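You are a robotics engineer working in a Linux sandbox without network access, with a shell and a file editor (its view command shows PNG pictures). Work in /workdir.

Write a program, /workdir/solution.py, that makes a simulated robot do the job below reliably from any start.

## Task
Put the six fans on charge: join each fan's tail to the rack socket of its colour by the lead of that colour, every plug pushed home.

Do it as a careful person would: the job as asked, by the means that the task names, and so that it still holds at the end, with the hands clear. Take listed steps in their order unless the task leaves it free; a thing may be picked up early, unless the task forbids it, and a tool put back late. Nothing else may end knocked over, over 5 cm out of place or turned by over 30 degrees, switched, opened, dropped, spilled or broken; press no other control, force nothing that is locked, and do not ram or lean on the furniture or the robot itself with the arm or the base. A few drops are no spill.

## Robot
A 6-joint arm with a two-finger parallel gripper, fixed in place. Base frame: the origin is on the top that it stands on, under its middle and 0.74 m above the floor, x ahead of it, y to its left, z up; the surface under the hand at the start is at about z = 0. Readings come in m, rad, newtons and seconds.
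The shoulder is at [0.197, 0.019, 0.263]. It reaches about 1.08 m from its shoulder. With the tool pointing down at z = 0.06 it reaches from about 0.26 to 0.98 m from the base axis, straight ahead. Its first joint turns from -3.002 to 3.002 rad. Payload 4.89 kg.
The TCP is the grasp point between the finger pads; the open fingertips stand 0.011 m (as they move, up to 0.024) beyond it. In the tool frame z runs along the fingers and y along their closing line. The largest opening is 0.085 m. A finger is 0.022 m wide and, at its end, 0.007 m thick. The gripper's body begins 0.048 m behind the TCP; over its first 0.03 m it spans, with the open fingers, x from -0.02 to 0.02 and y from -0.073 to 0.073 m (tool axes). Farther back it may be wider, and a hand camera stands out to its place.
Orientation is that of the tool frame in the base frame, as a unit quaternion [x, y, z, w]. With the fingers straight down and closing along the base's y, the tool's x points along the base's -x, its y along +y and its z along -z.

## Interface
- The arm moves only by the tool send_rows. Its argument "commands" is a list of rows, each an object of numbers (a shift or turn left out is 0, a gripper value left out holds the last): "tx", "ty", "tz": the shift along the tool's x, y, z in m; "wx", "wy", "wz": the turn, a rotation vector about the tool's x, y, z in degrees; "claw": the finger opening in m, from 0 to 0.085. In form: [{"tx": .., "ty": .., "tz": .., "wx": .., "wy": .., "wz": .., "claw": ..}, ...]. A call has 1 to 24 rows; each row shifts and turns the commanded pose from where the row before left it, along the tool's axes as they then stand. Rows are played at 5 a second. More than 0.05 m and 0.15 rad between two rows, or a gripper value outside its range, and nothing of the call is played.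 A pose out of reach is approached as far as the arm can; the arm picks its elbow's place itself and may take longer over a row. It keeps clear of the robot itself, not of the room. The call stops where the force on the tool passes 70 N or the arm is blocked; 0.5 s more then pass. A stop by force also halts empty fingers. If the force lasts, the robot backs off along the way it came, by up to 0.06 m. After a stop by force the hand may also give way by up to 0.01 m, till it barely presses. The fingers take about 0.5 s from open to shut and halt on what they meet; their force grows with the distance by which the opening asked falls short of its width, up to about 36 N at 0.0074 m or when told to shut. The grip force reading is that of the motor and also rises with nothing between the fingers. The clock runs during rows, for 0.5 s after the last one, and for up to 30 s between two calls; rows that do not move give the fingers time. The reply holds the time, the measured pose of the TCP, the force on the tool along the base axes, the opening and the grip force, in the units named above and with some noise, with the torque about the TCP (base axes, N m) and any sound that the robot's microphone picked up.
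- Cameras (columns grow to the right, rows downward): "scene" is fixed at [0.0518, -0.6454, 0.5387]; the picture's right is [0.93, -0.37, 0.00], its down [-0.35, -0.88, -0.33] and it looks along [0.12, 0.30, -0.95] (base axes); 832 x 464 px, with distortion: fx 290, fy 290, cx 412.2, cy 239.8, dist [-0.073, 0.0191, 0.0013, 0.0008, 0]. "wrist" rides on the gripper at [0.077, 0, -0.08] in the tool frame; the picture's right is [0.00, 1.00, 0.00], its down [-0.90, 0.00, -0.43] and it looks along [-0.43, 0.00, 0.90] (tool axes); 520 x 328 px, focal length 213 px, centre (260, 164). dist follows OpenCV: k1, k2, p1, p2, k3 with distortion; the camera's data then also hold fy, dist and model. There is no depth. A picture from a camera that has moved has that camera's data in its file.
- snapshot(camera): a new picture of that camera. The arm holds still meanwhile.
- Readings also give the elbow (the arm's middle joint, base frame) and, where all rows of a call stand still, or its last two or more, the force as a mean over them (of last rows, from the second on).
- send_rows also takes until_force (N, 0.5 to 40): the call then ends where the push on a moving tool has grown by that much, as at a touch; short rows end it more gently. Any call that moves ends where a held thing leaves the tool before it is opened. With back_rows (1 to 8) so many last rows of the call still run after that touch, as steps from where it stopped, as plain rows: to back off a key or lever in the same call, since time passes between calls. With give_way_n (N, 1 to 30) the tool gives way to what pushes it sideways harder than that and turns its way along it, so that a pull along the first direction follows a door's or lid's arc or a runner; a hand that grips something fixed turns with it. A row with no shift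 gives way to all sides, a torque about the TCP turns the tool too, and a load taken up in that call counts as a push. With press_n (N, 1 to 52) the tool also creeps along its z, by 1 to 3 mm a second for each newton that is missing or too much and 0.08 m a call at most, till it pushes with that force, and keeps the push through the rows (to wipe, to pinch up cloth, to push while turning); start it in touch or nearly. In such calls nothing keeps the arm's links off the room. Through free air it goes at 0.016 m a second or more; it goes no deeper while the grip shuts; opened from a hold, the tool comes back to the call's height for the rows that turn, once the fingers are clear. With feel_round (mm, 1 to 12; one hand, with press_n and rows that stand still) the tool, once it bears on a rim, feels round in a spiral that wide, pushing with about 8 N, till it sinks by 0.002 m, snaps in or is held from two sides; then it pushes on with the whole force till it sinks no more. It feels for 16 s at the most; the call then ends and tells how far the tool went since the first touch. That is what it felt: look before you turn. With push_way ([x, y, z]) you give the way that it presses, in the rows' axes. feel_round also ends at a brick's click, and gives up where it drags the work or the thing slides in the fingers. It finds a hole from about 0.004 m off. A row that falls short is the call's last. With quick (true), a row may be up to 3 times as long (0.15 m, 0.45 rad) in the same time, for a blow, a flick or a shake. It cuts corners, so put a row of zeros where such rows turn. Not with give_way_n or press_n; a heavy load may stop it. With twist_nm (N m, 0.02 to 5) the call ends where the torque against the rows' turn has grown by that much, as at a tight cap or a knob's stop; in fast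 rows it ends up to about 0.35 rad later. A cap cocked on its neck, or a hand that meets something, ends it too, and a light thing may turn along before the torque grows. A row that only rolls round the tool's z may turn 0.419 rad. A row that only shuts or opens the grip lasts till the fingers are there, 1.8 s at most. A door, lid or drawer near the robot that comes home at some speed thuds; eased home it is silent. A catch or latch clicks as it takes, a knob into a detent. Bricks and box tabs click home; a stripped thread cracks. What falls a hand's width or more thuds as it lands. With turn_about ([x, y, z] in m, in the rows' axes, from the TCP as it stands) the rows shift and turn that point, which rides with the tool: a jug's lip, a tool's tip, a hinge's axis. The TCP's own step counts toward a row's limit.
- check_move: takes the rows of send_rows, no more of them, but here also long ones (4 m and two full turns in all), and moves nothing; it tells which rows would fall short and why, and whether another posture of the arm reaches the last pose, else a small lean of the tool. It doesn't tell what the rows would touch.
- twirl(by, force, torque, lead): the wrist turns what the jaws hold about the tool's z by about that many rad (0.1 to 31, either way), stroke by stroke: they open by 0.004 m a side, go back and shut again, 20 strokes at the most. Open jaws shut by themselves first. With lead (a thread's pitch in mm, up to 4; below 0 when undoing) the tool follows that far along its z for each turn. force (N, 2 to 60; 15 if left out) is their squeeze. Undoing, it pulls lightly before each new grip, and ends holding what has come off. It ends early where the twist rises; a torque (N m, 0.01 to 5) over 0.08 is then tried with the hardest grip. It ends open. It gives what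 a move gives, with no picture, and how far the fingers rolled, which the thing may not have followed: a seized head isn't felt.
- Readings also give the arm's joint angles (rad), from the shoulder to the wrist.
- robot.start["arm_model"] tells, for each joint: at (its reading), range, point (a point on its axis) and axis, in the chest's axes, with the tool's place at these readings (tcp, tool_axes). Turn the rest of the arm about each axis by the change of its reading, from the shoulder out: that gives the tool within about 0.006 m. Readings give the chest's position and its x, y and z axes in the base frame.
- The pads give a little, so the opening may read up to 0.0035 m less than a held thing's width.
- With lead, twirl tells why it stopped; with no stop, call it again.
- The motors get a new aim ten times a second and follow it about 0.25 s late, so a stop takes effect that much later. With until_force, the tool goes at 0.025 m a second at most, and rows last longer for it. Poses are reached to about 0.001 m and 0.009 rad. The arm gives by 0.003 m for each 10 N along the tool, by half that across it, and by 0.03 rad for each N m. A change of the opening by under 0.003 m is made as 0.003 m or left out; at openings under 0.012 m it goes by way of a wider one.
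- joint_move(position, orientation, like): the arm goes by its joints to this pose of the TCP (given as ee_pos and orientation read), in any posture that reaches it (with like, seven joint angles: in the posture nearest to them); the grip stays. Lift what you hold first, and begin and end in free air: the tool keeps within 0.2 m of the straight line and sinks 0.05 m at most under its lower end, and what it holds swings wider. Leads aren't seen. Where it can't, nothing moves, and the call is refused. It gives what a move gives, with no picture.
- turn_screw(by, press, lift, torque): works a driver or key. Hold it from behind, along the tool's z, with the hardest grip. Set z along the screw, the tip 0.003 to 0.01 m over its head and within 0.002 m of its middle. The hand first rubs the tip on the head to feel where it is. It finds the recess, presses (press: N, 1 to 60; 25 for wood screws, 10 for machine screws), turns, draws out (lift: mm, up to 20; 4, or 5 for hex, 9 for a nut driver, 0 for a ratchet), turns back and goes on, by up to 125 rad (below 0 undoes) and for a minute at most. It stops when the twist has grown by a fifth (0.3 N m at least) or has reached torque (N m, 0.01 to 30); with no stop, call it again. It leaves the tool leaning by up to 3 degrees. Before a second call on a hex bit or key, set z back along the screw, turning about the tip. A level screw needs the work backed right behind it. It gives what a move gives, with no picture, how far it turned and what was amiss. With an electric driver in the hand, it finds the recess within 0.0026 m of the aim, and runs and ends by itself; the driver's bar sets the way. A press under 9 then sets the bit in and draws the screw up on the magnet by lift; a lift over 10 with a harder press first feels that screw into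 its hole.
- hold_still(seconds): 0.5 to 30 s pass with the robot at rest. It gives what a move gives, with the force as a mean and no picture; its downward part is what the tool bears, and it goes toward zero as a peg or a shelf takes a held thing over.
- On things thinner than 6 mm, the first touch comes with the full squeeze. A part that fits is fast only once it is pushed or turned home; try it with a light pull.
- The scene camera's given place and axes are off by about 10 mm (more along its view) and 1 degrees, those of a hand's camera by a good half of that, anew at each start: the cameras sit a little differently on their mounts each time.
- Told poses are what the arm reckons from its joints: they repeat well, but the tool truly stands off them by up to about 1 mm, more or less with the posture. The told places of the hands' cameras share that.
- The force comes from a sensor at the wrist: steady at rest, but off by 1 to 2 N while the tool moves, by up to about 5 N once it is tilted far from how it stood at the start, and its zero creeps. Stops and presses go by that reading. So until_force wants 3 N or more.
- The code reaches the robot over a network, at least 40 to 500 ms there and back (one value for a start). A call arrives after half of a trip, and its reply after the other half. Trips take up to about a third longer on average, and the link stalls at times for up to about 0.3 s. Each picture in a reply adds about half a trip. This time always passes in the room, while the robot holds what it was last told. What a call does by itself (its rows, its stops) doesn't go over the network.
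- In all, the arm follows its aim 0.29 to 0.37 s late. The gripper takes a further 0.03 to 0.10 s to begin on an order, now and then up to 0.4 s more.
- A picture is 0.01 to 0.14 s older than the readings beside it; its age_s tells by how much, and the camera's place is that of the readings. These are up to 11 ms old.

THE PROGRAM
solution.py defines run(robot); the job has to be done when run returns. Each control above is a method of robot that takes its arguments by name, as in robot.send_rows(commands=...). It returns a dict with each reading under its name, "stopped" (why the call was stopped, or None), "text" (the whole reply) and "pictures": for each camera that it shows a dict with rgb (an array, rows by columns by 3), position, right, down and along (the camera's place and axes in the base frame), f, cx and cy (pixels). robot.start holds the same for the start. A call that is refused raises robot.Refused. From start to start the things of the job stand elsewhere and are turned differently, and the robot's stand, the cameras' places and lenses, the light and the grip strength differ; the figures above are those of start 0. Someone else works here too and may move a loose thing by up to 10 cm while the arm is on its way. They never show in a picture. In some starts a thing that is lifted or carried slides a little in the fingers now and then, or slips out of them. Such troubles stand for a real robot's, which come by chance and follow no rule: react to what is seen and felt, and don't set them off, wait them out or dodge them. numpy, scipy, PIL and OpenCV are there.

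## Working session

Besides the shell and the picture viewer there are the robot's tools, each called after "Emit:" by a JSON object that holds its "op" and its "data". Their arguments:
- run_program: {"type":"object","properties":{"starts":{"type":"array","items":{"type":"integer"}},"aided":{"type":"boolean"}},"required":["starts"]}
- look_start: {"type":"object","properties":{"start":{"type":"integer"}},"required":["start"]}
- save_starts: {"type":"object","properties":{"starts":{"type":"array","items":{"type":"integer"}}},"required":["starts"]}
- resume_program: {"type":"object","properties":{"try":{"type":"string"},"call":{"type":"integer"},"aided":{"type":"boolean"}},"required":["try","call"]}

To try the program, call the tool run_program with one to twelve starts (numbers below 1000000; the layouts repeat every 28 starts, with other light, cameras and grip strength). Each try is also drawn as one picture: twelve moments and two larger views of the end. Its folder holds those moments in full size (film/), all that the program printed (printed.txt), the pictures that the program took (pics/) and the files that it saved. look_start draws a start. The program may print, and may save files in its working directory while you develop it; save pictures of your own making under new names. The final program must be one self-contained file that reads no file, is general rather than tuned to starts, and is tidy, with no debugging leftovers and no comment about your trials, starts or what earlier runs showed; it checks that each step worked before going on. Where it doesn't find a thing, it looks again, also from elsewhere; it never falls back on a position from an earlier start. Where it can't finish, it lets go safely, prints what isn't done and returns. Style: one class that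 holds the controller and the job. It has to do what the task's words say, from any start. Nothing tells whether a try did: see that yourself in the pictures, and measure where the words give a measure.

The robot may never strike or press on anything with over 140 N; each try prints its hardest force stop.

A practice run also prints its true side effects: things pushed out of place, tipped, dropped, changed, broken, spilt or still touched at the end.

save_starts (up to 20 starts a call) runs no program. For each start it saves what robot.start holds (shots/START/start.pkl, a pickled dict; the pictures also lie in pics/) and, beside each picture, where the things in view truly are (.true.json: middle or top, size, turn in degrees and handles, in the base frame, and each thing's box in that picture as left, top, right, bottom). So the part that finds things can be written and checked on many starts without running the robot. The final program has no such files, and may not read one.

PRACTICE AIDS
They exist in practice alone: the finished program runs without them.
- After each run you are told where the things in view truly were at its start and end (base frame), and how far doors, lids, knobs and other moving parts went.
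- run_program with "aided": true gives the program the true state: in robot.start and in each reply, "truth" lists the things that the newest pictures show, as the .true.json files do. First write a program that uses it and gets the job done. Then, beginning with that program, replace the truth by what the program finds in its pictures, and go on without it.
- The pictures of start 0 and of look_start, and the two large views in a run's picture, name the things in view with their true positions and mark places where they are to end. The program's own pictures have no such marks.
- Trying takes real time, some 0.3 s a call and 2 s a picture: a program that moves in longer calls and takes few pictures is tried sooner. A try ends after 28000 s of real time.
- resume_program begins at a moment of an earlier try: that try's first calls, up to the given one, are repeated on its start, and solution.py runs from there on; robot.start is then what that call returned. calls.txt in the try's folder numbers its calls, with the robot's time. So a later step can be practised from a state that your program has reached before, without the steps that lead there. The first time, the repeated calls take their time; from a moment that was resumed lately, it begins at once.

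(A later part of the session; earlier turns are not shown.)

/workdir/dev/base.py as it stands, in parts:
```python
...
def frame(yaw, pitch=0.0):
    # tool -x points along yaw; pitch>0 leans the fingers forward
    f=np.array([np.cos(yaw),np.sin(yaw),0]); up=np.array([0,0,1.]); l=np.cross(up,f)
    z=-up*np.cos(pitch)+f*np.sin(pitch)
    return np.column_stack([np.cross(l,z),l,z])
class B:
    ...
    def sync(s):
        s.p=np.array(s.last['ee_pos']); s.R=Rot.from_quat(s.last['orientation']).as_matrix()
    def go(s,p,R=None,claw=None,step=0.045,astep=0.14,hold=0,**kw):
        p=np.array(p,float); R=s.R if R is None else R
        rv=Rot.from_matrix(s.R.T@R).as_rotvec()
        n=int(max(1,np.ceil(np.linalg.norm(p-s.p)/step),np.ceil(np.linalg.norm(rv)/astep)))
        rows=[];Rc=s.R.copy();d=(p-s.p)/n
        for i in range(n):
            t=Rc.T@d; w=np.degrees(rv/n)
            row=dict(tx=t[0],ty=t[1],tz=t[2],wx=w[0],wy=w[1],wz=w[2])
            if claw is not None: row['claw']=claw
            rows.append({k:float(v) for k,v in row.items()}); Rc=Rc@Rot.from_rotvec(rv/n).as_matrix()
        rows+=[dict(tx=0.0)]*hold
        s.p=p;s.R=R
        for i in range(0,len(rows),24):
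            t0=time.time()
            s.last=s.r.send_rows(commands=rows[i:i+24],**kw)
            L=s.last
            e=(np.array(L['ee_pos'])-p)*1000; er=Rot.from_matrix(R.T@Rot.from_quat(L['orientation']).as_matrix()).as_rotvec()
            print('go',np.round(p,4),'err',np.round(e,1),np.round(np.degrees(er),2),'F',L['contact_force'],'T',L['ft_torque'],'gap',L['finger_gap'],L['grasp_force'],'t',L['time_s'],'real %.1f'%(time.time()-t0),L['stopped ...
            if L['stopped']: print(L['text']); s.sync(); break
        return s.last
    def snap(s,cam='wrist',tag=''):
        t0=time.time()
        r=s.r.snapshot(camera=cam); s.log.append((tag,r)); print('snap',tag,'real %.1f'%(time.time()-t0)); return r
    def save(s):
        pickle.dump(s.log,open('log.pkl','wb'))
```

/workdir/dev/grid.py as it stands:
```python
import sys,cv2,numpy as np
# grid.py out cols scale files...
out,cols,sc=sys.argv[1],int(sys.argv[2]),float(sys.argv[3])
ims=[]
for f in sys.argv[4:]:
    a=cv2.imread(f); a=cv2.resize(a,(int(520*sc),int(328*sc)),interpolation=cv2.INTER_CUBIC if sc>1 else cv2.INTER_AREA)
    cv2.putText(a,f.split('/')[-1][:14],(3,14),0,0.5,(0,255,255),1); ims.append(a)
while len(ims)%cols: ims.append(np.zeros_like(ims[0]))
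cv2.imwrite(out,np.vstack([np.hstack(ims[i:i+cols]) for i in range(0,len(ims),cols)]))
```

View /workdir/dev/a.png

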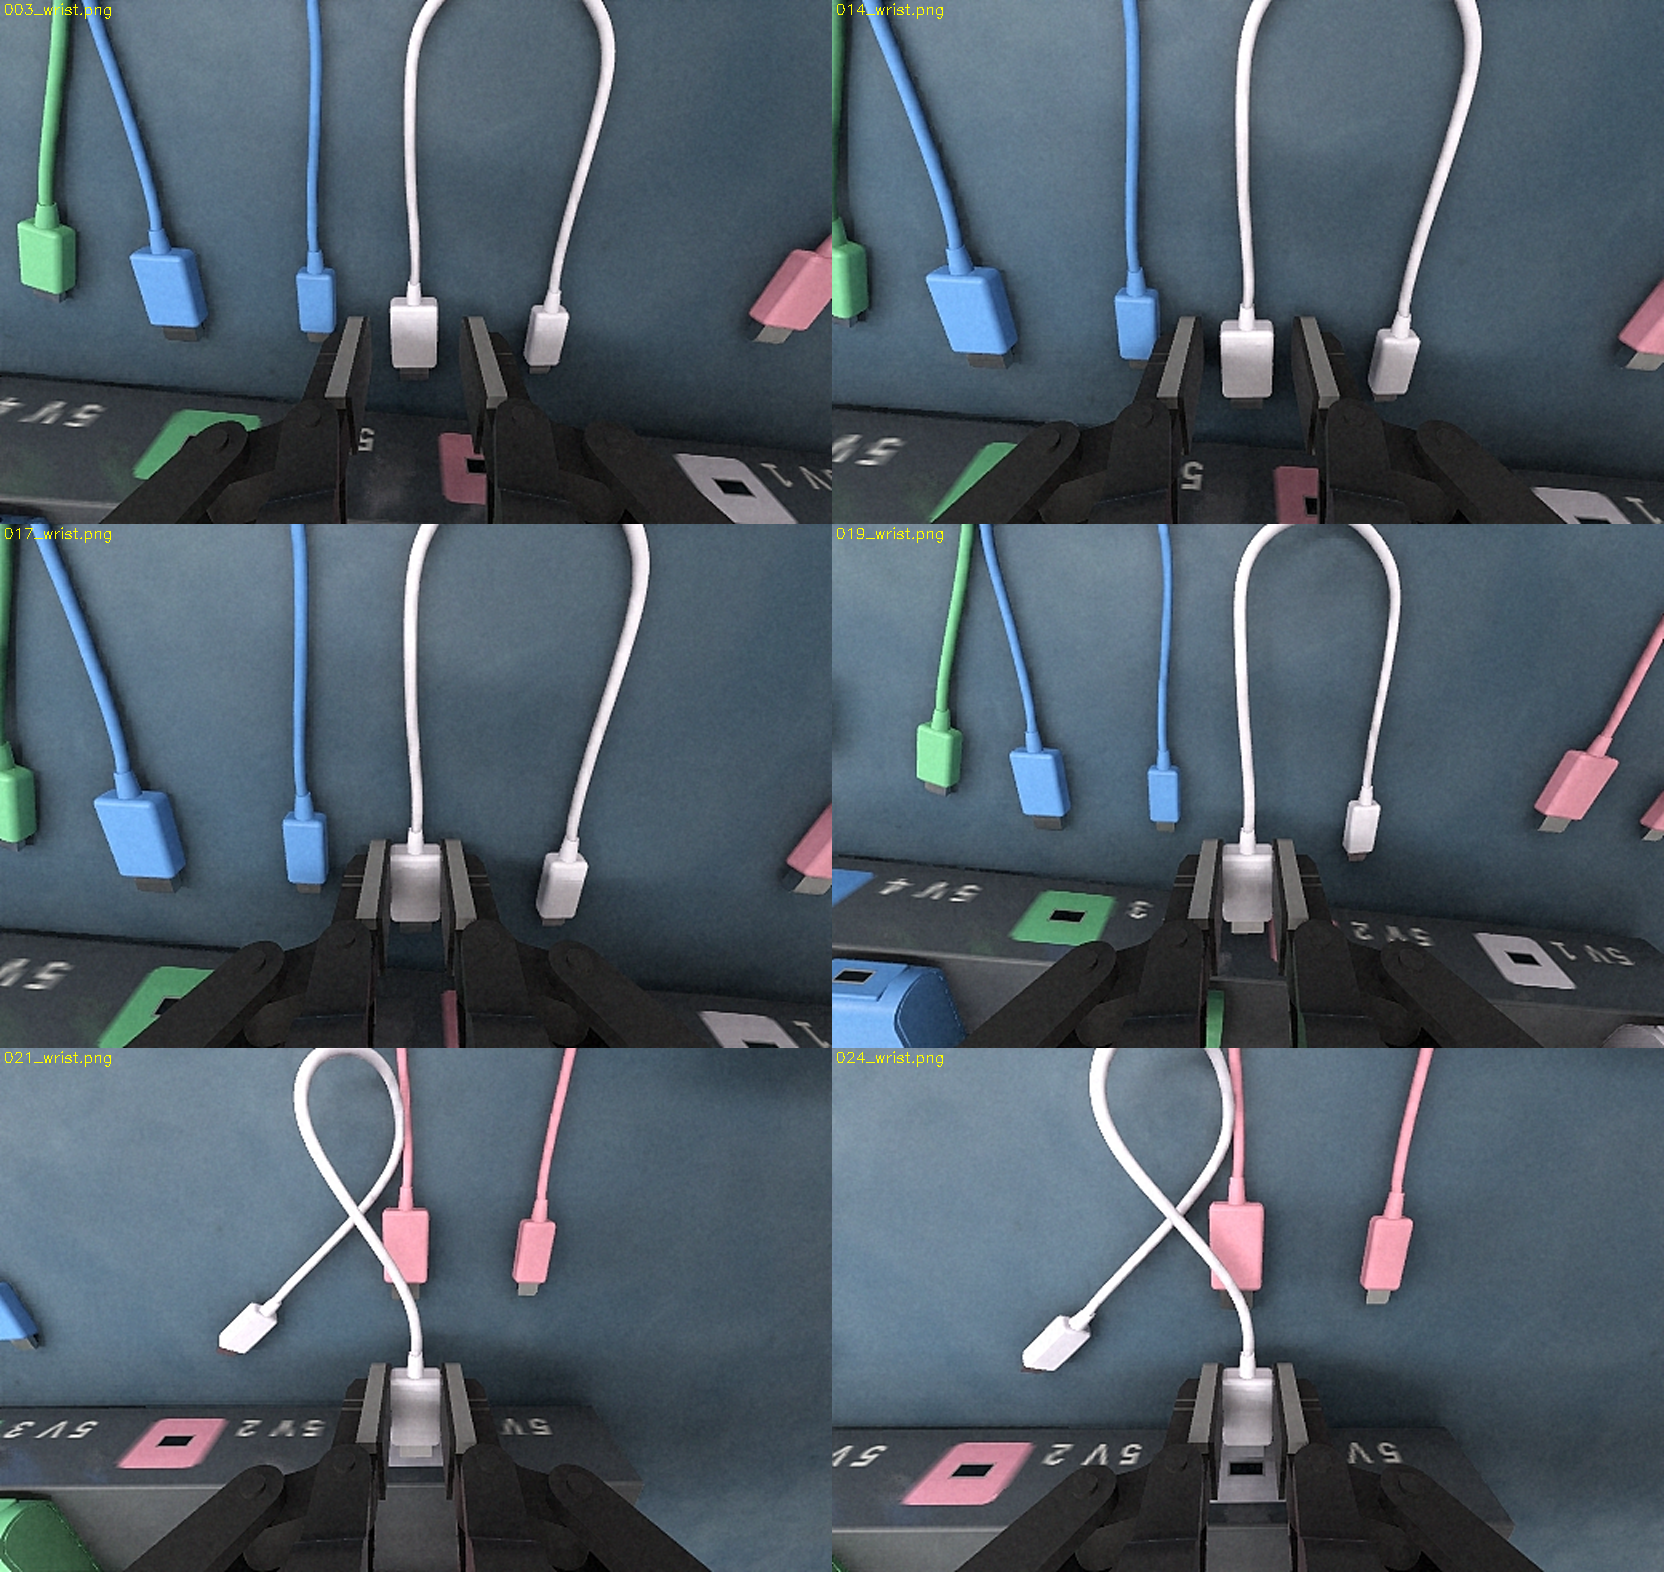

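```bash
cd /workdir; cat dev/base.py > solution.py; cat >> solution.py <<'E'
def show(r,n):
    for x in r['truth']:
        if n in x['name']: print('   ',{k:v for k,v in x.items() if k not in('box','size')})
def run(robot):
    b=B(robot)
    a=np.radians(0.7);f=np.array([np.cos(a),np.sin(a),0])
    h=np.array([0.3115,-0.2824,0.026+0.0195])
    b.R=frame(a); b.p=np.array([0.2715,-0.2829,0.0475])
    for d in np.arange(0.034,0.008,-0.0012):
        r=b.go(h-d*f,hold=2)
        if 'sound' in r['text'] or 'click' in r['text']: print(r['text'])
        if r['contact_force'][0]<-40: break
    show(b.snap(),'large white')
    b.go(b.p-0.004*f,hold=2)
    b.go(b.p-0.002*f,hold=2)
    b.go(b.p,claw=0.032,hold=2)
    show(b.snap(),'white')
    b.go(b.p+[0,0,0.05]); show(b.snap(),'white')
    b.save()
E
```

```text
(no output)
```

Emit:
{"op": "resume_program", "data": {"try": "runs/005_start0", "call": 20, "aided": true}}

```text
start 0: the program ran to its end; ended at 69 s after 29 calls; force stops 0; side effects: none; picture: runs/006_start0/film.png
truly, at the start (base frame, m): white lead middle [0.19, -0.413, 0.002]; small white plug middle [0.26, -0.376, 0.004], turned -81.0 degrees; large white plug middle [0.268, -0.428, 0.005], turned -81.0 degrees; pink lead middle [0.153, -0.26, 0.002]; small pink plug middle [0.228, -0.234, 0.004], turned -90.0 degrees; large pink plug middle [0.227, -0.287, 0.005], turned -90.0 degrees; green lead middle [0.174, -0.566, 0.002]; small green plug middle [0.253, -0.561, 0.004], turned -105.0 degrees; large green plug middle [0.239, -0.612, 0.005], turned -105.0 degrees; blue lead middle [0.185, -0.498, 0.002]; small blue plug middle [0.257, -0.467, 0.004], turned -86.0 degrees; large blue plug middle [0.261, -0.52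, 0.005], turned -86.0 degrees; yellow lead middle [0.158, -0.871, 0.002]; small yellow plug middle [0.231, -0.841, 0.004], turned -86.0 degrees; large yellow plug middle [0.234, -0.894, 0.005], turned -86.0 degrees; purple lead middle [0.122, -0.734, 0.002]
truly, at the end (base frame, m): white lead middle [0.22, -0.302, 0.019]; small white plug middle [0.269, -0.353, 0.007], turned -137.0 degrees; large white plug middle [0.298, -0.283, 0.025], turned -89.0 degrees; pink lead middle [0.153, -0.26, 0.002]; small pink plug middle [0.228, -0.234, 0.004], turned -90.0 degrees; large pink plug middle [0.227, -0.287, 0.005], turned -90.0 degrees; green lead middle [0.174, -0.566, 0.002]; small green plug middle [0.253, -0.561, 0.004], turned -105.0 degrees; large green plug middle [0.239, -0.612, 0.005], turned -105.0 degrees; blue lead middle [0.185, -0.498, 0.002]; small blue plug middle [0.257, -0.467, 0.004], turned -86.0 degrees; large blue plug middle [0.261, -0.52, 0.005], turned -86.0 degrees; yellow lead middle [0.158, -0.871, 0.002]; small yellow plug middle [0.231, -0.841, 0.004], turned -86.0 degrees; large yellow plug middle [0.234, -0.894, 0.005], turned -86.0 degrees; purple lead middle [0.122, -0.734, 0.002]
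err [-6.2 -0.1 -1.8] [-0.13  1.72  0.36] F [-23.8, -1.6, 1.7] T [-0.08, 0.5, -0.02] gap 0.0179 35.9 t 52.3 real 2.9 None 
go [ 0.2979 -0.2826  0.0455] err [-7.2 -0.2 -1.7] [-0.13  1.95  0.13] F [-28.1, -1.2, 2.5] T [-0.09, 0.52, 0.11] gap 0.0179 36.1 t 53.9 real 2.5 None 
go [ 0.2991 -0.2826  0.0455] err [-8.4 -0.2 -1.6] [-0.13  1.95  0.13] F [-31.3, 0.0, 3.3] T [-0.1, 0.56, 0.15] gap 0.0179 36.2 t 55.4 real 1.5 None 
go [ 0.3003 -0.2825  0.0455] err [-9.5 -0.3 -1.6] [-0.13  2.18  0.24] F [-35.7, -1.4, 3.2] T [-0.11, 0.62, 0.14] gap 0.0179 35.9 t 57.0 real 1.9 None 
go [ 0.3015 -0.2825  0.0455] err [-10.6  -0.3  -1.5] [-0.13  2.41  0.24] F [-39.0, -0.2, 3.5] T [-0.1, 0.66, 0.13] gap 0.0179 36.5 t 58.6 real 1.6 None 
go [ 0.3027 -0.2825  0.0455] err [-10.3   0.1  -1.3] [-0.13  2.41  0.24] F [-39.5, 0.0, 3.9] T [-0.09, 0.65, 0.08] gap 0.0179 35.5 t 60.1 real 2.5 None 
snap  real 0.9
    {'name': 'large white plug', 'centre': [0.298, -0.283, 0.025], 'yaw': -89.0, 'tilt': 94, 'foot_top_z': [0.019, 0.031]}
go [ 0.2987 -0.2826  0.0455] err [-6.5  0.2 -1.6] [-0.01  1.83  0.24] F [-25.1, -1.9, 2.6] T [-0.07, 0.52, 0.04] gap 0.0179 36.0 t 62.2 real 2.9 None 
go [ 0.2967 -0.2826  0.0455] err [-4.6  0.2 -1.6] [-0.12  1.6   0.24] F [-20.1, -0.2, 2.6] T [-0.11, 0.48, 0.06] gap 0.0179 35.4 t 63.8 real 1.9 None 
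go [ 0.2967 -0.2826  0.0455] err [-4.5  0.2 -1.5] [-0.13  1.95  0.24] F [-0.5, 0.7, 1.0] T [-0.12, -0.08, 0.01] gap 0.032 0.1 t 66.4 real 2.4 None 
snap  real 0.4
    {'name': 'white lead', 'centre': [0.22, -0.302, 0.019], 'corners': [[0.178, -0.293, 0.027], [0.256, -0.34, 0.007], [0.277, -0.283, 0.024], [0.18, -0.289, 0.016]], 'top_z': 0.04}
    {'name': 'small white plug', 'centre': [0.269, -0.353, 0.007], 'yaw': -137.0, 'tilt': 90, 'foot_top_z': [0.0, 0.014]}
    {'name': 'large white plug', 'centre': [0.298, -0.283, 0.025], 'yaw': -89.0, 'tilt': 94, 'foot_top_z': [0.019, 0.031]}
go [ 0.2967 -0.2826  0.0955] err [ 0.1  0.2 -0.5] [-0.11 -0.12  0.13] F [-1.0, 0.2, 0.3] T [-0.02, -0.15, -0.01] gap 0.032 0.1 t 68.4 real 0.8 None 
snap  real 0.7
    {'name': 'white lead', 'centre': [0.22, -0.302, 0.019], 'corners': [[0.178, -0.293, 0.027], [0.256, -0.34, 0.007], [0.277, -0.283, 0.024], [0.18, -0.289, 0.016]], 'top_z': 0.04}
    {'name': 'small white plug', 'centre': [0.269, -0.353, 0.007], 'yaw': -137.0, 'tilt': 90, 'foot_top_z': [0.0, 0.014]}
    {'name': 'large white plug', 'centre': [0.298, -0.283, 0.025], 'yaw': -89.0, 'tilt': 94, 'foot_top_z': [0.019, 0.031]}
```

```bash
cd /workdir; ls runs; cut -c1-150 runs/006_start0/printed.txt | head -24; cd runs/006_start0/pics; ls *.png; python3 ../../../dev/grid.py ../../../dev/a.png 3 1.15 $(ls *wrist.png | tail -3)
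```

```text
002_start1
004_start0
005_start0
006_start0
go [ 0.2775 -0.2828  0.0455] err [-0.   0.  -0.5] [-0.11 -0.23  0.24] F [-0.2, -0.3, 0.3] T [0.02, -0.03, 0.01] gap 0.0179 35.8 t 26.7 real 3.2 None 
go [ 0.2787 -0.2828  0.0455] err [ 0.1  0.7 -0.4] [-0.11 -0.23  0.24] F [-0.7, 0.9, 0.6] T [-0.14, -0.1, 0.01] gap 0.0179 35.8 t 28.4 real 2.3 None 
go [ 0.2799 -0.2828  0.0455] err [-0.   0.2 -0.6] [-0.11 -0.23  0.24] F [-0.8, 0.4, 0.3] T [-0.08, -0.12, 0.02] gap 0.0179 35.3 t 30.0 real 3.2 None 
go [ 0.2811 -0.2828  0.0455] err [-0.7 -0.3 -0.5] [-0.11 -0.23  0.24] F [-2.8, 0.3, 7.0] T [0.01, -0.07, 0.03] gap 0.0179 36.0 t 31.6 real 2.7 None 
go [ 0.2823 -0.2828  0.0455] err [-0.7  0.3 -0.6] [-0.11 -0.12  0.24] F [-3.5, 1.9, 3.3] T [-0.04, -0.29, 0.03] gap 0.0179 35.5 t 33.1 real 3.2 None 
go [ 0.2835 -0.2827  0.0455] err [-0.7  0.  -1.7] [-0.    0.46  0.24] F [-4.9, 1.9, 12.2] T [0.0, -0.21, 0.06] gap 0.0179 36.2 t 34.7 real 2.8 None 
go [ 0.2847 -0.2827  0.0455] err [-1.1 -0.3 -1.4] [-0.    0.46  0.36] F [-7.0, 0.9, 8.7] T [0.03, -0.02, 0.04] gap 0.0179 35.9 t 36.3 real 2.9 None 
go [ 0.2859 -0.2827  0.0455] err [-1.6 -0.4 -2.1] [-0.12  0.57  0.36] F [-5.9, -0.6, -0.8] T [-0.05, 0.22, 0.0] gap 0.0179 35.6 t 37.8 real 3.2 None 
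go [ 0.2871 -0.2827  0.0455] err [-2.5 -0.4 -2.4] [-0.12  0.69  0.36] F [-6.6, -0.9, -6.6] T [-0.14, 0.23, -0.03] gap 0.0179 35.8 t 39.4 real 2.1 None
go [ 0.2883 -0.2827  0.0455] err [-3.5 -0.3 -2.3] [-0.01  0.92  0.36] F [-12.4, -0.8, -1.5] T [-0.09, 0.25, -0.03] gap 0.0179 35.6 t 41.0 real 1.6 Non
go [ 0.2895 -0.2827  0.0455] err [-4.  -0.2 -2.2] [-0.12  1.03  0.24] F [-16.5, 0.1, -1.3] T [-0.07, 0.32, 0.02] gap 0.0179 36.0 t 42.5 real 2.0 None 
go [ 0.2907 -0.2827  0.0455] err [-4.8 -0.2 -2.1] [-0.12  1.15  0.24] F [-18.7, 0.9, -0.3] T [0.0, 0.34, 0.04] gap 0.0179 36.0 t 44.2 real 2.0 None 
go [ 0.2919 -0.2826  0.0455] err [-5.5 -0.1 -2.1] [-0.12  1.37  0.24] F [-23.7, -1.2, -1.1] T [-0.06, 0.37, 0.01] gap 0.0179 35.7 t 45.8 real 2.1 None
go [ 0.2931 -0.2826  0.0455] err [-6.6 -0.1 -2. ] [-0.12  1.6   0.36] F [-25.8, -1.6, -1.3] T [-0.1, 0.39, -0.02] gap 0.0179 35.8 t 47.5 real 1.6 None
go [ 0.2943 -0.2826  0.0455] err [-5.1 -0.4 -1.8] [-0.12  1.37  0.36] F [-19.5, -0.5, 0.1] T [-0.07, 0.33, 0.0] gap 0.0179 35.5 t 49.1 real 2.3 None 
go [ 0.2955 -0.2826  0.0455] err [-5.6 -0.2 -1.7] [-0.12  1.6   0.36] F [-23.3, -2.5, -0.8] T [-0.08, 0.43, -0.04] gap 0.0179 36.1 t 50.7 real 3.1 Non
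go [ 0.2967 -0.2826  0.0455] err [-6.2 -0.1 -1.8] [-0.13  1.72  0.36] F [-23.8, -1.6, 1.7] T [-0.08, 0.5, -0.02] gap 0.0179 35.9 t 52.3 real 2.9 None 
go [ 0.2979 -0.2826  0.0455] err [-7.2 -0.2 -1.7] [-0.13  1.95  0.13] F [-28.1, -1.2, 2.5] T [-0.09, 0.52, 0.11] gap 0.0179 36.1 t 53.9 real 2.5 None 
go [ 0.2991 -0.2826  0.0455] err [-8.4 -0.2 -1.6] [-0.13  1.95  0.13] F [-31.3, 0.0, 3.3] T [-0.1, 0.56, 0.15] gap 0.0179 36.2 t 55.4 real 1.5 None 
go [ 0.3003 -0.2825  0.0455] err [-9.5 -0.3 -1.6] [-0.13  2.18  0.24] F [-35.7, -1.4, 3.2] T [-0.11, 0.62, 0.14] gap 0.0179 35.9 t 57.0 real 1.9 None 
go [ 0.3015 -0.2825  0.0455] err [-10.6  -0.3  -1.5] [-0.13  2.41  0.24] F [-39.0, -0.2, 3.5] T [-0.1, 0.66, 0.13] gap 0.0179 36.5 t 58.6 real 1.6 Non
go [ 0.3027 -0.2825  0.0455] err [-10.3   0.1  -1.3] [-0.13  2.41  0.24] F [-39.5, 0.0, 3.9] T [-0.09, 0.65, 0.08] gap 0.0179 35.5 t 60.1 real 2.5 Non
snap  real 0.9
    {'name': 'large white plug', 'centre': [0.298, -0.283, 0.025], 'yaw': -89.0, 'tilt': 94, 'foot_top_z': [0.019, 0.031]}
025_wrist.png
053_wrist.png
058_wrist.png
061_wrist.png
```

View /workdir/dev/a.png

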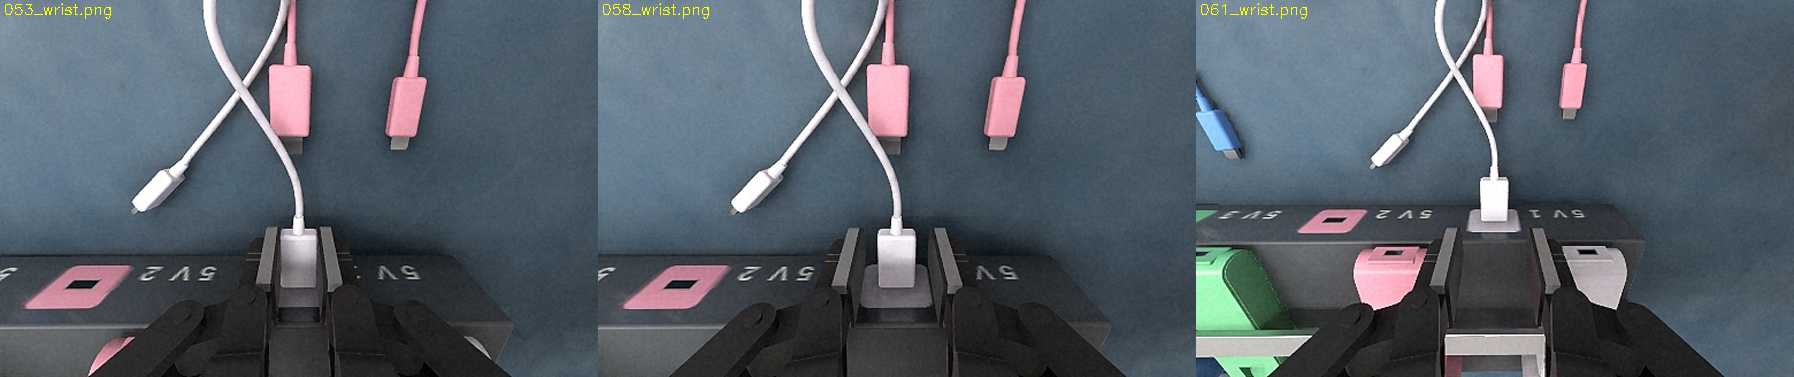

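```bash
cd /workdir; cat dev/base.py > solution.py; cat >> solution.py <<'E'
def show(r,n):
    for x in r['truth']:
        if n in x['name']: print('   ',x['name'],*[x[k] for k in ('centre','yaw','tilt','foot_top_z','corners') if k in x])
def F(a): return np.array([np.cos(a),np.sin(a),0])
def run(robot):
    b=B(robot)
    a=np.radians(0)
    c=np.array([0.227,-0.287,0])-0.008*F(a)
    b.go(c+[0,0,0.10],frame(a),claw=0.032)
    b.go(c+[0,0,0.0245])
    b.go(b.p,claw=0.0,hold=3)
    for z in (0.08,0.12,0.16,0.2):
        b.go(c+[0,0,z]); show(b.snap(),'pink')
    b.snap('scene')
    b.go([0.12,-0.42,0.2]);show(b.snap(),'pink')
    b.go([0.10,-0.42,0.0255]);show(b.snap(),'pink')
    b.go(b.p,claw=0.032,hold=2)
    b.go(b.p+[0,0,0.08]);show(b.snap(),'pink')
    a=np.radians(9)
    c=np.array([0.268,-0.428,0])-0.008*F(a)
    b.go(c+[0,0,0.10],frame(a),claw=0.032)
    b.go(c+[0,0,0.0245])
    b.go(b.p,claw=0.0,hold=3)
    b.go(c+[-0.01,0,0.16]); show(b.snap(),'white')
    a=np.radians(0.7);f=F(a)
    h=np.array([0.3115,-0.2824,0.026+0.0195])
    b.go(h-0.05*f+[0,0,0.115],frame(a)); show(b.snap(),'white')
    b.go(h-0.04*f); show(b.snap(),'white')
    r=b.go(h-0.01*f,step=0.002,until_force=34); print(r['text'])
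    show(b.snap(),'white')
    b.go(b.p,claw=0.032,hold=2)
    b.go(b.p+[0,0,0.05]); show(b.snap(),'white')
    b.snap('scene')
    b.save()
E
```

```text
(no output)
```

Emit:
{"op": "run_program", "data": {"starts": [0], "aided": true}}

```text
start 0: the program ran to its end; ended at 42 s after 34 calls; force stops 0; side effects: none; picture: runs/007_start0/film.png
truly, at the start (base frame, m): white lead middle [0.19, -0.413, 0.002]; small white plug middle [0.26, -0.376, 0.004], turned -81.0 degrees; large white plug middle [0.268, -0.428, 0.005], turned -81.0 degrees; pink lead middle [0.153, -0.26, 0.002]; small pink plug middle [0.228, -0.234, 0.004], turned -90.0 degrees; large pink plug middle [0.227, -0.287, 0.005], turned -90.0 degrees; green lead middle [0.174, -0.566, 0.002]; small green plug middle [0.253, -0.561, 0.004], turned -105.0 degrees; large green plug middle [0.239, -0.612, 0.005], turned -105.0 degrees; blue lead middle [0.185, -0.498, 0.002]; small blue plug middle [0.257, -0.467, 0.004], turned -86.0 degrees; large blue plug middle [0.261, -0.52, 0.005], turned -86.0 degrees; yellow lead middle [0.158, -0.871, 0.002]; small yellow plug middle [0.231, -0.841, 0.004], turned -86.0 degrees; large yellow plug middle [0.234, -0.894, 0.005], turned -86.0 degrees; purple lead middle [0.122, -0.734, 0.002]
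truly, at the end (base frame, m): white lead middle [0.227, -0.272, 0.008]; small white plug middle [0.246, -0.337, 0.004], turned -173.0 degrees; large white plug middle [0.297, -0.283, 0.026], turned -89.0 degrees; pink lead middle [0.025, -0.405, 0.002]; small pink plug middle [0.086, -0.349, 0.004], turned -63.0 degrees; large pink plug middle [0.107, -0.42, 0.005], turned -83.0 degrees; green lead middle [0.174, -0.566, 0.002]; small green plug middle [0.253, -0.561, 0.004], turned -105.0 degrees; large green plug middle [0.239, -0.612, 0.005], turned -105.0 degrees; blue lead middle [0.185, -0.498, 0.002]; small blue plug middle [0.257, -0.467, 0.004], turned -86.0 degrees; large blue plug middle [0.261, -0.52, 0.005], turned -86.0 degrees; yellow lead middle [0.158, -0.871, 0.002]; small yellow plug middle [0.231, -0.841, 0.004], turned -86.0 degrees; large yellow plug middle [0.234, -0.894, 0.005], turned -86.0 degrees; purple lead middle [0.122, -0.734, 0.002]
008] -143.0 90 [0.0, 0.015]
    large white plug [0.279, -0.283, 0.025] -89.0 90 [0.021, 0.03]
go [ 0.3015 -0.2825  0.0455] err [-11.8  -0.6  -0.1] [0.11 0.92 0.13] F [-2.5, 0.9, 0.1] T [-0.07, 0.1, -0.03] gap 0.0179 35.4 t 37.5 real 7.7 stopped in row 15: the force on the tool changed by as much as was asked; the commanded pose now lies on the row's line, as far along as the tool got 
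time_s: 37.5
ee_pos: [0.2897, -0.2831, 0.0454]
orientation: [-0.005, 1.0, -0.001, -0.008]
contact_force: [-2.5, 0.9, 0.1]
ft_torque: [-0.07, 0.1, -0.03]
finger_gap: 0.0179
grasp_force: 35.4
joint angles: [-1.255, 0.328, 0.0, 2.545, 2.871, 1.587, -1.264]
elbow: [0.109, -0.1281, 0.6649]
joints allow a turn about the tool's z of: [4.189, -1.745]
chest position: [-0.0, 0.0001, 0.263]
chest axes: [[1.0, 0.0001, 0.0], [-0.0001, 1.0, 0.0], [0.0, 0.0, 1.0]]
heard: snap
stopped in row 15: the force on the tool changed by as much as was asked; the commanded pose now lies on the row's line, as far along as the tool got
time_s: 37.5
ee_pos: [0.2897, -0.2831, 0.0454]
orientation: [-0.005, 1.0, -0.001, -0.008]
contact_force: [-2.5, 0.9, 0.1]
ft_torque: [-0.07, 0.1, -0.03]
finger_gap: 0.0179
grasp_force: 35.4
joint angles: [-1.255, 0.328, 0.0, 2.545, 2.871, 1.587, -1.264]
elbow: [0.109, -0.1281, 0.6649]
joints allow a turn about the tool's z of: [4.189, -1.745]
chest position: [-0.0, 0.0001, 0.263]
chest axes: [[1.0, 0.0001, 0.0], [-0.0001, 1.0, 0.0], [0.0, 0.0, 1.0]]
heard: snap
stopped in row 15: the force on the tool changed by as much as was asked; the commanded pose now lies on the row's line, as far along as the tool got
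snap  real 0.9
    white lead [0.227, -0.272, 0.008] [[0.191, -0.261, 0.006], [0.244, -0.319, 0.004], [0.276, -0.283, 0.025], [0.211, -0.237, 0.002]]
    small white plug [0.246, -0.337, 0.004] -173.0 90 [0.0, 0.008]
    large white plug [0.297, -0.283, 0.026] -89.0 93 [0.02, 0.031]
go [ 0.2897 -0.2831  0.0454] err [ 0.   0.8 -0.3] [ 0.   -1.03  0.12] F [-0.5, 0.3, 0.5] T [-0.04, -0.07, 0.0] gap 0.032 0.1 t 39.8 real 1.6 None 
go [ 0.2897 -0.2831  0.0954] err [-0.6  0.7  0.2] [ 0.   -1.03  0.12] F [-0.1, -0.3, 0.3] T [0.04, -0.02, -0.01] gap 0.032 0.0 t 41.2 real 0.7 None 
snap  real 0.5
    white lead [0.227, -0.272, 0.008] [[0.191, -0.261, 0.005], [0.244, -0.319, 0.004], [0.276, -0.283, 0.025], [0.211, -0.237, 0.002]]
    small white plug [0.246, -0.337, 0.004] -173.0 90 [0.0, 0.008]
    large white plug [0.297, -0.283, 0.026] -89.0 93 [0.02, 0.031]
snap  real 0.9
```

```bash
cd /workdir; R=$(ls -d runs/* | tail -1); echo $R; grep -v "^snap" $R/printed.txt | cut -c1-170; cd $R/pics; python3 ../../../dev/grid.py ../../../dev/a.png 4 0.9 $(ls *.png | tail -n +3)
```

```text
runs/007_start0
go [ 0.219 -0.287  0.1  ] err [ 0.2  0.6 -0.2] [ 0.11 -0.11  0.  ] F [-0.4, -0.2, 0.9] T [0.02, -0.06, 0.0] gap 0.032 0.0 t 2.2 real 1.0 None 
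go [ 0.219  -0.287   0.0245] err [0.3 0.5 0.4] [-0.11  0.   -0.11] F [-0.3, 0.5, 1.2] T [-0.09, -0.04, 0.01] gap 0.032 0.1 t 3.6 real 0.6 None 
go [ 0.219  -0.287   0.0245] err [0.2 0.5 0.4] [0. 0. 0.] F [-0.1, 0.6, 1.2] T [-0.09, -0.01, 0.0] gap 0.0179 36.1 t 5.6 real 1.4 None 
go [ 0.219 -0.287  0.08 ] err [ 0.2  0.1 -0.3] [-0.11  0.    0.  ] F [0.1, 0.7, -0.7] T [-0.11, 0.03, -0.01] gap 0.0179 36.4 t 7.0 real 1.8 None 
    pink lead [0.154, -0.261, 0.031] [[0.118, -0.244, 0.02], [0.123, -0.284, 0.037], [0.205, -0.287, 0.06], [0.21, -0.234, 0.009]]
    small pink plug [0.228, -0.233, 0.007] -88.0 83 [-0.001, 0.014]
    large pink plug [0.227, -0.287, 0.06] -90.0 90 [0.056, 0.065]
go [ 0.219 -0.287  0.12 ] err [-0.2  0.4  0.3] [-0.11  0.    0.  ] F [-0.3, 0.3, 0.0] T [-0.05, -0.04, -0.02] gap 0.0179 35.5 t 8.7 real 1.8 None 
    pink lead [0.158, -0.26, 0.059] [[0.125, -0.242, 0.048], [0.128, -0.281, 0.075], [0.205, -0.287, 0.1], [0.214, -0.234, 0.017]]
    small pink plug [0.231, -0.233, 0.011] -81.0 68 [-0.002, 0.023]
    large pink plug [0.227, -0.287, 0.1] -90.0 90 [0.095, 0.104]
go [ 0.219 -0.287  0.16 ] err [-0.3  0.4  0. ] [0. 0. 0.] F [-0.1, 0.4, -0.2] T [-0.08, -0.02, 0.0] gap 0.0179 36.1 t 10.6 real 1.7 None 
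    pink lead [0.163, -0.26, 0.084] [[0.133, -0.247, 0.071], [0.133, -0.279, 0.104], [0.205, -0.287, 0.14], [0.218, -0.234, 0.024]]
    small pink plug [0.233, -0.233, 0.013] -67.0 55 [-0.004, 0.03]
    large pink plug [0.227, -0.287, 0.14] -90.0 90 [0.135, 0.144]
go [ 0.219 -0.287  0.2  ] err [ 0.   0.1 -0.2] [-0.11  0.    0.  ] F [0.1, 0.1, 0.1] T [0.0, 0.02, -0.02] gap 0.0179 35.4 t 12.2 real 2.0 None 
    pink lead [0.164, -0.269, 0.108] [[0.137, -0.265, 0.093], [0.138, -0.284, 0.131], [0.205, -0.287, 0.18], [0.209, -0.24, 0.03]]
    small pink plug [0.221, -0.237, 0.017] -24.0 44 [-0.003, 0.037]
    large pink plug [0.227, -0.287, 0.18] -90.0 90 [0.176, 0.185]
go [ 0.12 -0.42  0.2 ] err [-0.7 -0.1 -0.1] [0. 0. 0.] F [-0.3, 0.3, 0.5] T [-0.04, -0.03, 0.02] gap 0.0179 36.2 t 15.1 real 3.0 None 
    pink lead [0.057, -0.4, 0.108] [[0.032, -0.403, 0.089], [0.04, -0.423, 0.134], [0.106, -0.42, 0.18], [0.082, -0.349, 0.03]]
    small pink plug [0.091, -0.339, 0.017] 13.0 45 [-0.003, 0.036]
    large pink plug [0.127, -0.42, 0.18] -90.0 90 [0.175, 0.184]
go [ 0.1    -0.42    0.0255] err [-0.3  0.7  0.5] [ 0.    0.   -0.11] F [0.4, 0.3, 0.8] T [-0.04, 0.06, 0.0] gap 0.0179 35.8 t 17.4 real 2.9 None 
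    pink lead [0.026, -0.404, 0.003] [[-0.015, -0.397, 0.002], [-0.001, -0.435, 0.002], [0.086, -0.419, 0.006], [0.069, -0.357, 0.005]]
    small pink plug [0.085, -0.348, 0.006] -62.0 90 [0.0, 0.011]
    large pink plug [0.107, -0.419, 0.006] -90.0 90 [0.001, 0.01]
go [ 0.1    -0.42    0.0255] err [-0.4  0.8 -0.5] [ 0.    0.   -0.11] F [-0.6, 0.2, 0.9] T [-0.03, -0.07, 0.0] gap 0.032 0.1 t 19.6 real 2.1 None 
go [ 0.1    -0.42    0.1055] err [-0.3  0.9 -0.1] [0.11 0.   0.  ] F [-0.4, 0.3, 0.3] T [-0.04, -0.06, 0.0] gap 0.032 0.1 t 21.0 real 1.3 None 
    pink lead [0.025, -0.405, 0.002] [[-0.015, -0.397, 0.002], [0.002, -0.437, 0.002], [0.086, -0.423, 0.005], [0.069, -0.357, 0.004]]
    small pink plug [0.086, -0.349, 0.004] -63.0 90 [0.0, 0.008]
    large pink plug [0.107, -0.42, 0.005] -83.0 89 [0.0, 0.009]
go [ 0.2601 -0.4293  0.1   ] err [0.4 0.4 0.2] [0.23 0.02 0.28] F [-0.3, 0.1, 0.7] T [-0.03, -0.04, 0.0] gap 0.032 0.1 t 23.5 real 1.1 None 
go [ 0.2601 -0.4293  0.0245] err [-0.6  0.1 -0.2] [ 0.12 -0.11  0.28] F [0.0, 0.5, 1.0] T [-0.06, 0.0, 0.02] gap 0.032 0.1 t 24.8 real 0.8 None 
go [ 0.2601 -0.4293  0.0245] err [-0.3  0.1  0. ] [ 0.24 -0.1   0.28] F [-0.2, 0.6, 1.3] T [-0.08, -0.01, 0.02] gap 0.0179 35.8 t 26.8 real 1.6 None 
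go [ 0.2501 -0.4293  0.16  ] err [-0.4  0.5  0.2] [ 0.24 -0.1   0.28] F [-0.1, 0.3, 0.0] T [-0.04, -0.02, -0.01] gap 0.0179 35.5 t 28.6 real 2.2 None 
    white lead [0.195, -0.409, 0.083] [[0.163, -0.402, 0.072], [0.167, -0.431, 0.102], [0.237, -0.431, 0.14], [0.248, -0.377, 0.024]]
    small white plug [0.263, -0.374, 0.013] -58.0 56 [-0.004, 0.03]
    large white plug [0.258, -0.428, 0.14] -81.0 90 [0.136, 0.145]
go [ 0.2615 -0.283   0.1605] err [-0.1  0.7 -0.7] [ 0.12 -0.11  0.01] F [0.2, -0.1, 0.4] T [0.01, 0.01, 0.0] gap 0.0179 36.0 t 30.9 real 3.0 None 
    white lead [0.204, -0.293, 0.079] [[0.171, -0.288, 0.095], [0.246, -0.331, 0.019], [0.248, -0.283, 0.14], [0.17, -0.281, 0.072]]
    small white plug [0.256, -0.344, 0.012] -48.0 66 [-0.003, 0.026]
    large white plug [0.27, -0.283, 0.14] -89.0 90 [0.135, 0.145]
go [ 0.2715 -0.2829  0.0455] err [-0.5  0.4  0.1] [ 0.12 -0.11  0.13] F [0.4, -0.3, 1.1] T [0.03, 0.07, 0.02] gap 0.0179 36.0 t 33.0 real 2.8 None 
    white lead [0.203, -0.285, 0.017] [[0.165, -0.277, 0.028], [0.239, -0.324, 0.008], [0.258, -0.283, 0.025], [0.169, -0.26, 0.014]]
    small white plug [0.25, -0.339, 0.008] -143.0 90 [0.0, 0.015]
    large white plug [0.279, -0.283, 0.025] -89.0 90 [0.021, 0.03]
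go [ 0.3015 -0.2825  0.0455] err [-11.8  -0.6  -0.1] [0.11 0.92 0.13] F [-2.5, 0.9, 0.1] T [-0.07, 0.1, -0.03] gap 0.0179 35.4 t 37.5 real 7.7 stopped in row 15: the forc
time_s: 37.5
ee_pos: [0.2897, -0.2831, 0.0454]
orientation: [-0.005, 1.0, -0.001, -0.008]
contact_force: [-2.5, 0.9, 0.1]
ft_torque: [-0.07, 0.1, -0.03]
finger_gap: 0.0179
grasp_force: 35.4
joint angles: [-1.255, 0.328, 0.0, 2.545, 2.871, 1.587, -1.264]
elbow: [0.109, -0.1281, 0.6649]
joints allow a turn about the tool's z of: [4.189, -1.745]
chest position: [-0.0, 0.0001, 0.263]
chest axes: [[1.0, 0.0001, 0.0], [-0.0001, 1.0, 0.0], [0.0, 0.0, 1.0]]
heard: snap
stopped in row 15: the force on the tool changed by as much as was asked; the commanded pose now lies on the row's line, as far along as the tool got
time_s: 37.5
ee_pos: [0.2897, -0.2831, 0.0454]
orientation: [-0.005, 1.0, -0.001, -0.008]
contact_force: [-2.5, 0.9, 0.1]
ft_torque: [-0.07, 0.1, -0.03]
finger_gap: 0.0179
grasp_force: 35.4
joint angles: [-1.255, 0.328, 0.0, 2.545, 2.871, 1.587, -1.264]
elbow: [0.109, -0.1281, 0.6649]
joints allow a turn about the tool's z of: [4.189, -1.745]
chest position: [-0.0, 0.0001, 0.263]
chest axes: [[1.0, 0.0001, 0.0], [-0.0001, 1.0, 0.0], [0.0, 0.0, 1.0]]
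heard: snap
stopped in row 15: the force on the tool changed by as much as was asked; the commanded pose now lies on the row's line, as far along as the tool got
    white lead [0.227, -0.272, 0.008] [[0.191, -0.261, 0.006], [0.244, -0.319, 0.004], [0.276, -0.283, 0.025], [0.211, -0.237, 0.002]]
    small white plug [0.246, -0.337, 0.004] -173.0 90 [0.0, 0.008]
    large white plug [0.297, -0.283, 0.026] -89.0 93 [0.02, 0.031]
go [ 0.2897 -0.2831  0.0454] err [ 0.   0.8 -0.3] [ 0.   -1.03  0.12] F [-0.5, 0.3, 0.5] T [-0.04, -0.07, 0.0] gap 0.032 0.1 t 39.8 real 1.6 None 
go [ 0.2897 -0.2831  0.0954] err [-0.6  0.7  0.2] [ 0.   -1.03  0.12] F [-0.1, -0.3, 0.3] T [0.04, -0.02, -0.01] gap 0.032 0.0 t 41.2 real 0.7 None 
    white lead [0.227, -0.272, 0.008] [[0.191, -0.261, 0.005], [0.244, -0.319, 0.004], [0.276, -0.283, 0.025], [0.211, -0.237, 0.002]]
    small white plug [0.246, -0.337, 0.004] -173.0 90 [0.0, 0.008]
    large white plug [0.297, -0.283, 0.026] -89.0 93 [0.02, 0.031]
```

View /workdir/dev/a.png

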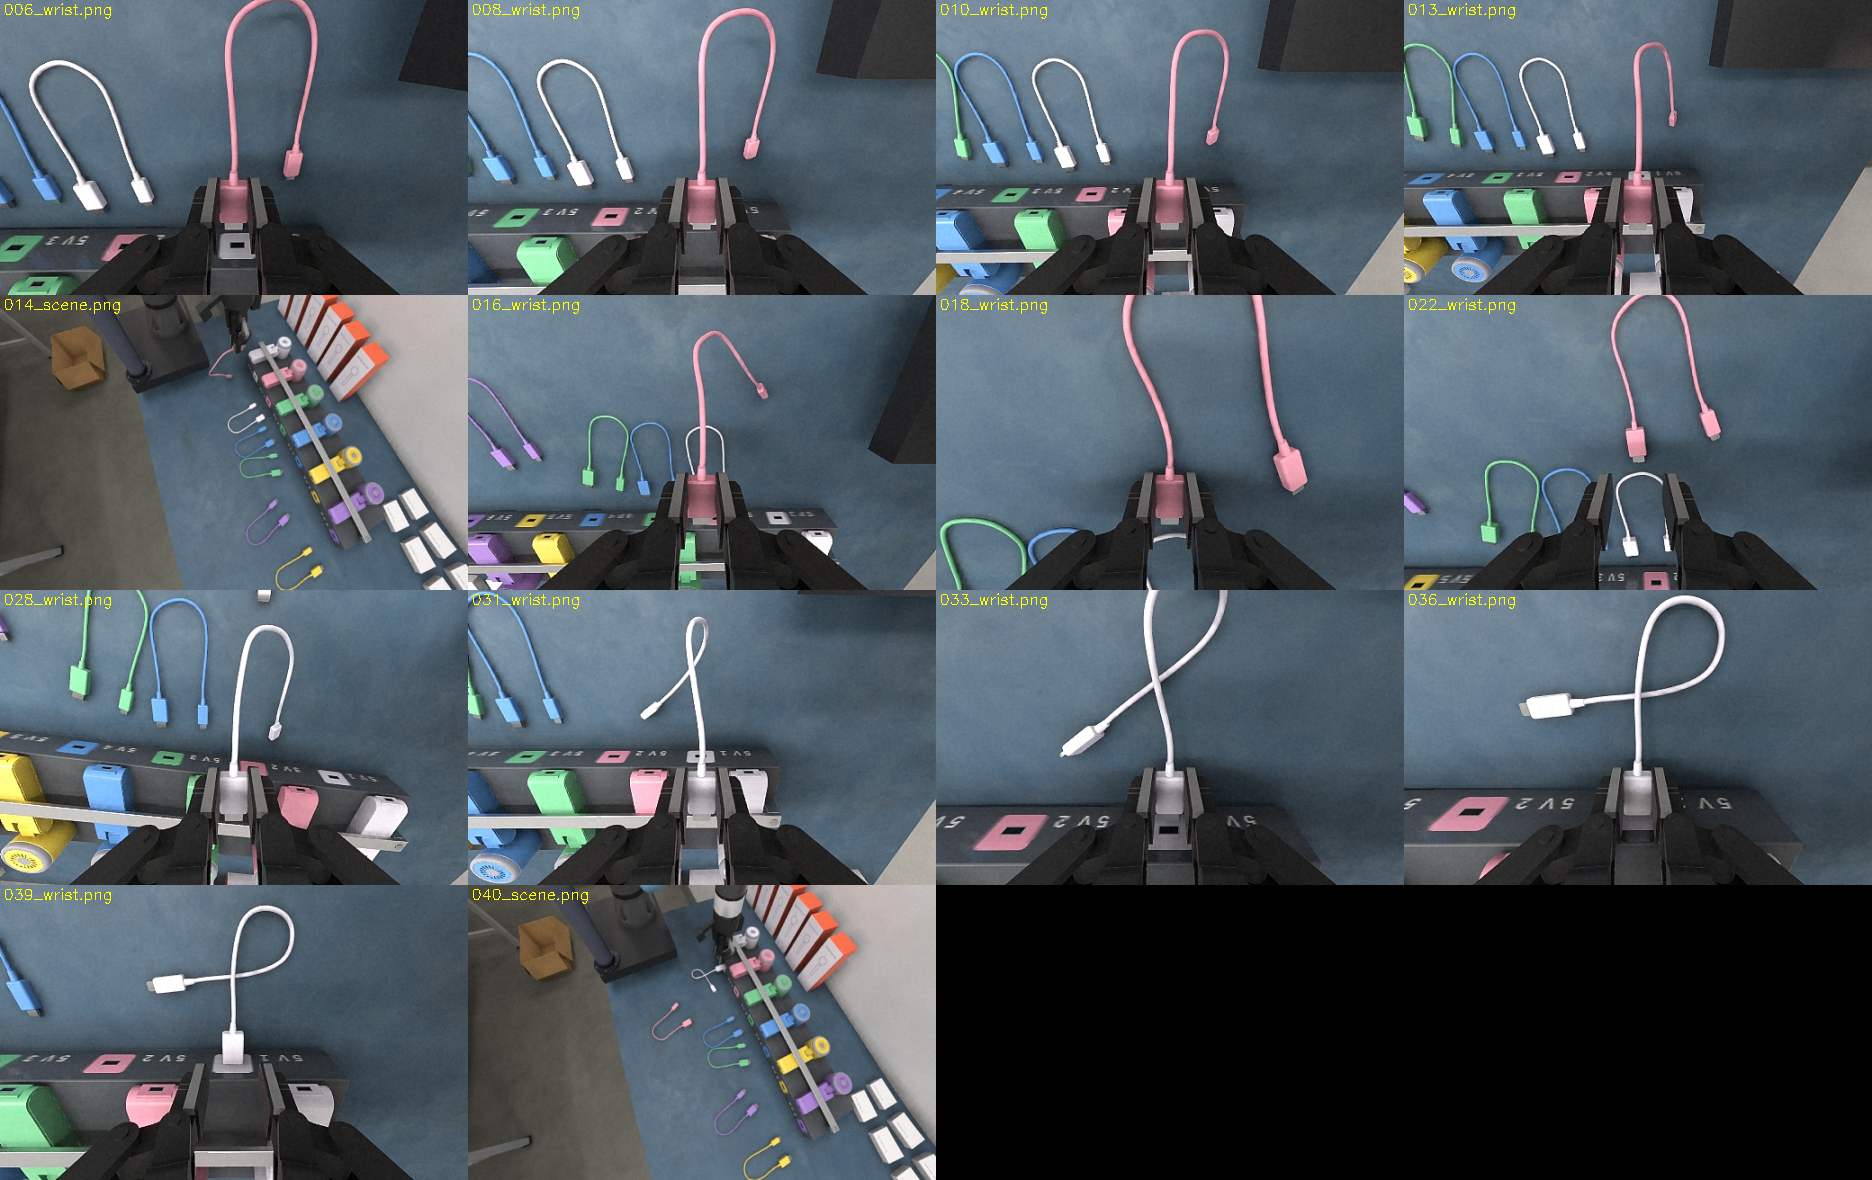

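```bash
cd /workdir; sed -i "s/L\['stopped'\],list(L\['pictures'\]) if L.get('pictures') else '')/(L['stopped'] or '')[:20],L.get('heard',''))/; s/if L\['stopped'\]: print(L\['text'\]); s.sync(); break/if L['stopped']: s.sync(); break/; s/; print('snap',tag,'real %.1f'%(time.time()-t0))//" dev/base.py; cat dev/base.py > solution.py; cat >> solution.py <<'E'
def show(r,n):
    for x in r['truth']:
        if n in x['name']: print('   ',x['name'],*[x[k] for k in ('centre','yaw','tilt','foot_top_z','corners') if k in x])
def get(r,n):
    for x in r['truth']:
        if n==x['name']: return np.array(x['centre']),np.radians(x['yaw']+90)
def F(a): return np.array([np.cos(a),np.sin(a),0])
def grab(b,c,a,op=0.032,back=0.006):
    c=np.array([c[0],c[1],0])-back*F(a)
    b.go(c+[0,0,0.12],frame(a),claw=op)
    b.go(c+[0,0,0.0245])
    b.go(b.p,claw=0.0,hold=1)
    return c
def run(robot):
    b=B(robot)
    c=grab(b,[0.227,-0.287],0)
    b.go(c+[0,0,0.24]); show(b.snap(),'pink')
    b.go(c+[0,0,0.28]); show(b.snap(),'pink')
    b.go([0.08,-0.60,0.28]);show(b.snap(),'pink');b.go(b.p,hold=5);show(b.snap(),'pink')
    b.go([0.08,-0.63,0.20]);show(b.snap(),'pink')
    b.go([0.08,-0.65,0.0255]);show(b.snap(),'pink')
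    b.go(b.p,claw=0.032,hold=1)
    b.go(b.p+[0,0,0.08]);show(b.snap(),'pink')
    c=grab(b,[0.268,-0.428],np.radians(9))
    b.go(c+[-0.02,0,0.27])
    a=np.radians(0.7);f=F(a);l=F(a+np.pi/2)
    h=np.array([0.3115,-0.2824,0.026+0.0195])
    b.go(h-0.05*f+0.045*l+[0,0,0.225],frame(a),hold=3); show(b.snap(),'white')
    b.go(h-0.05*f+0.02*l+[0,0,0.13]); show(b.snap(),'white')
    b.go(h-0.036*f); show(b.snap(),'white')
    r=b.go(h-0.005*f,step=0.002,until_force=34); print(r.keys())
    b.go(b.p,claw=0.032,hold=1)
    b.go(b.p+[-0.02,0.04,0.07]); r=b.snap(); show(r,'white')
    c,a2=get(r,'small white plug')
    c=grab(b,c,a2,0.027,0.004); show(b.snap(),'white')
    h=h+0.053*l+[0,0,0.0345]
    b.go(c+[-0.005,0,0.06])
    b.go(h-0.032*f,frame(a)); show(b.snap(),'white')
    for d in np.arange(0.026,0.0,-0.002):
        r=b.go(h-d*f,hold=1)
        if r['contact_force'][0]<-30: break
    show(b.snap(),'white')
    b.sync()
    b.go(b.p,claw=0.027,hold=1)
    b.go(b.p+[0,0,0.04]); show(b.snap(),'white')
    b.snap('scene')
    b.save()
E
cat > dev/last.sh <<'E'
R=$(ls -d runs/* | tail -1); echo $R; cut -c1-${1:-170} $R/printed.txt | sed 's/ T \[[^]]*\]//; s/ real [0-9.]*//'
E
```

```text
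(no output)
```

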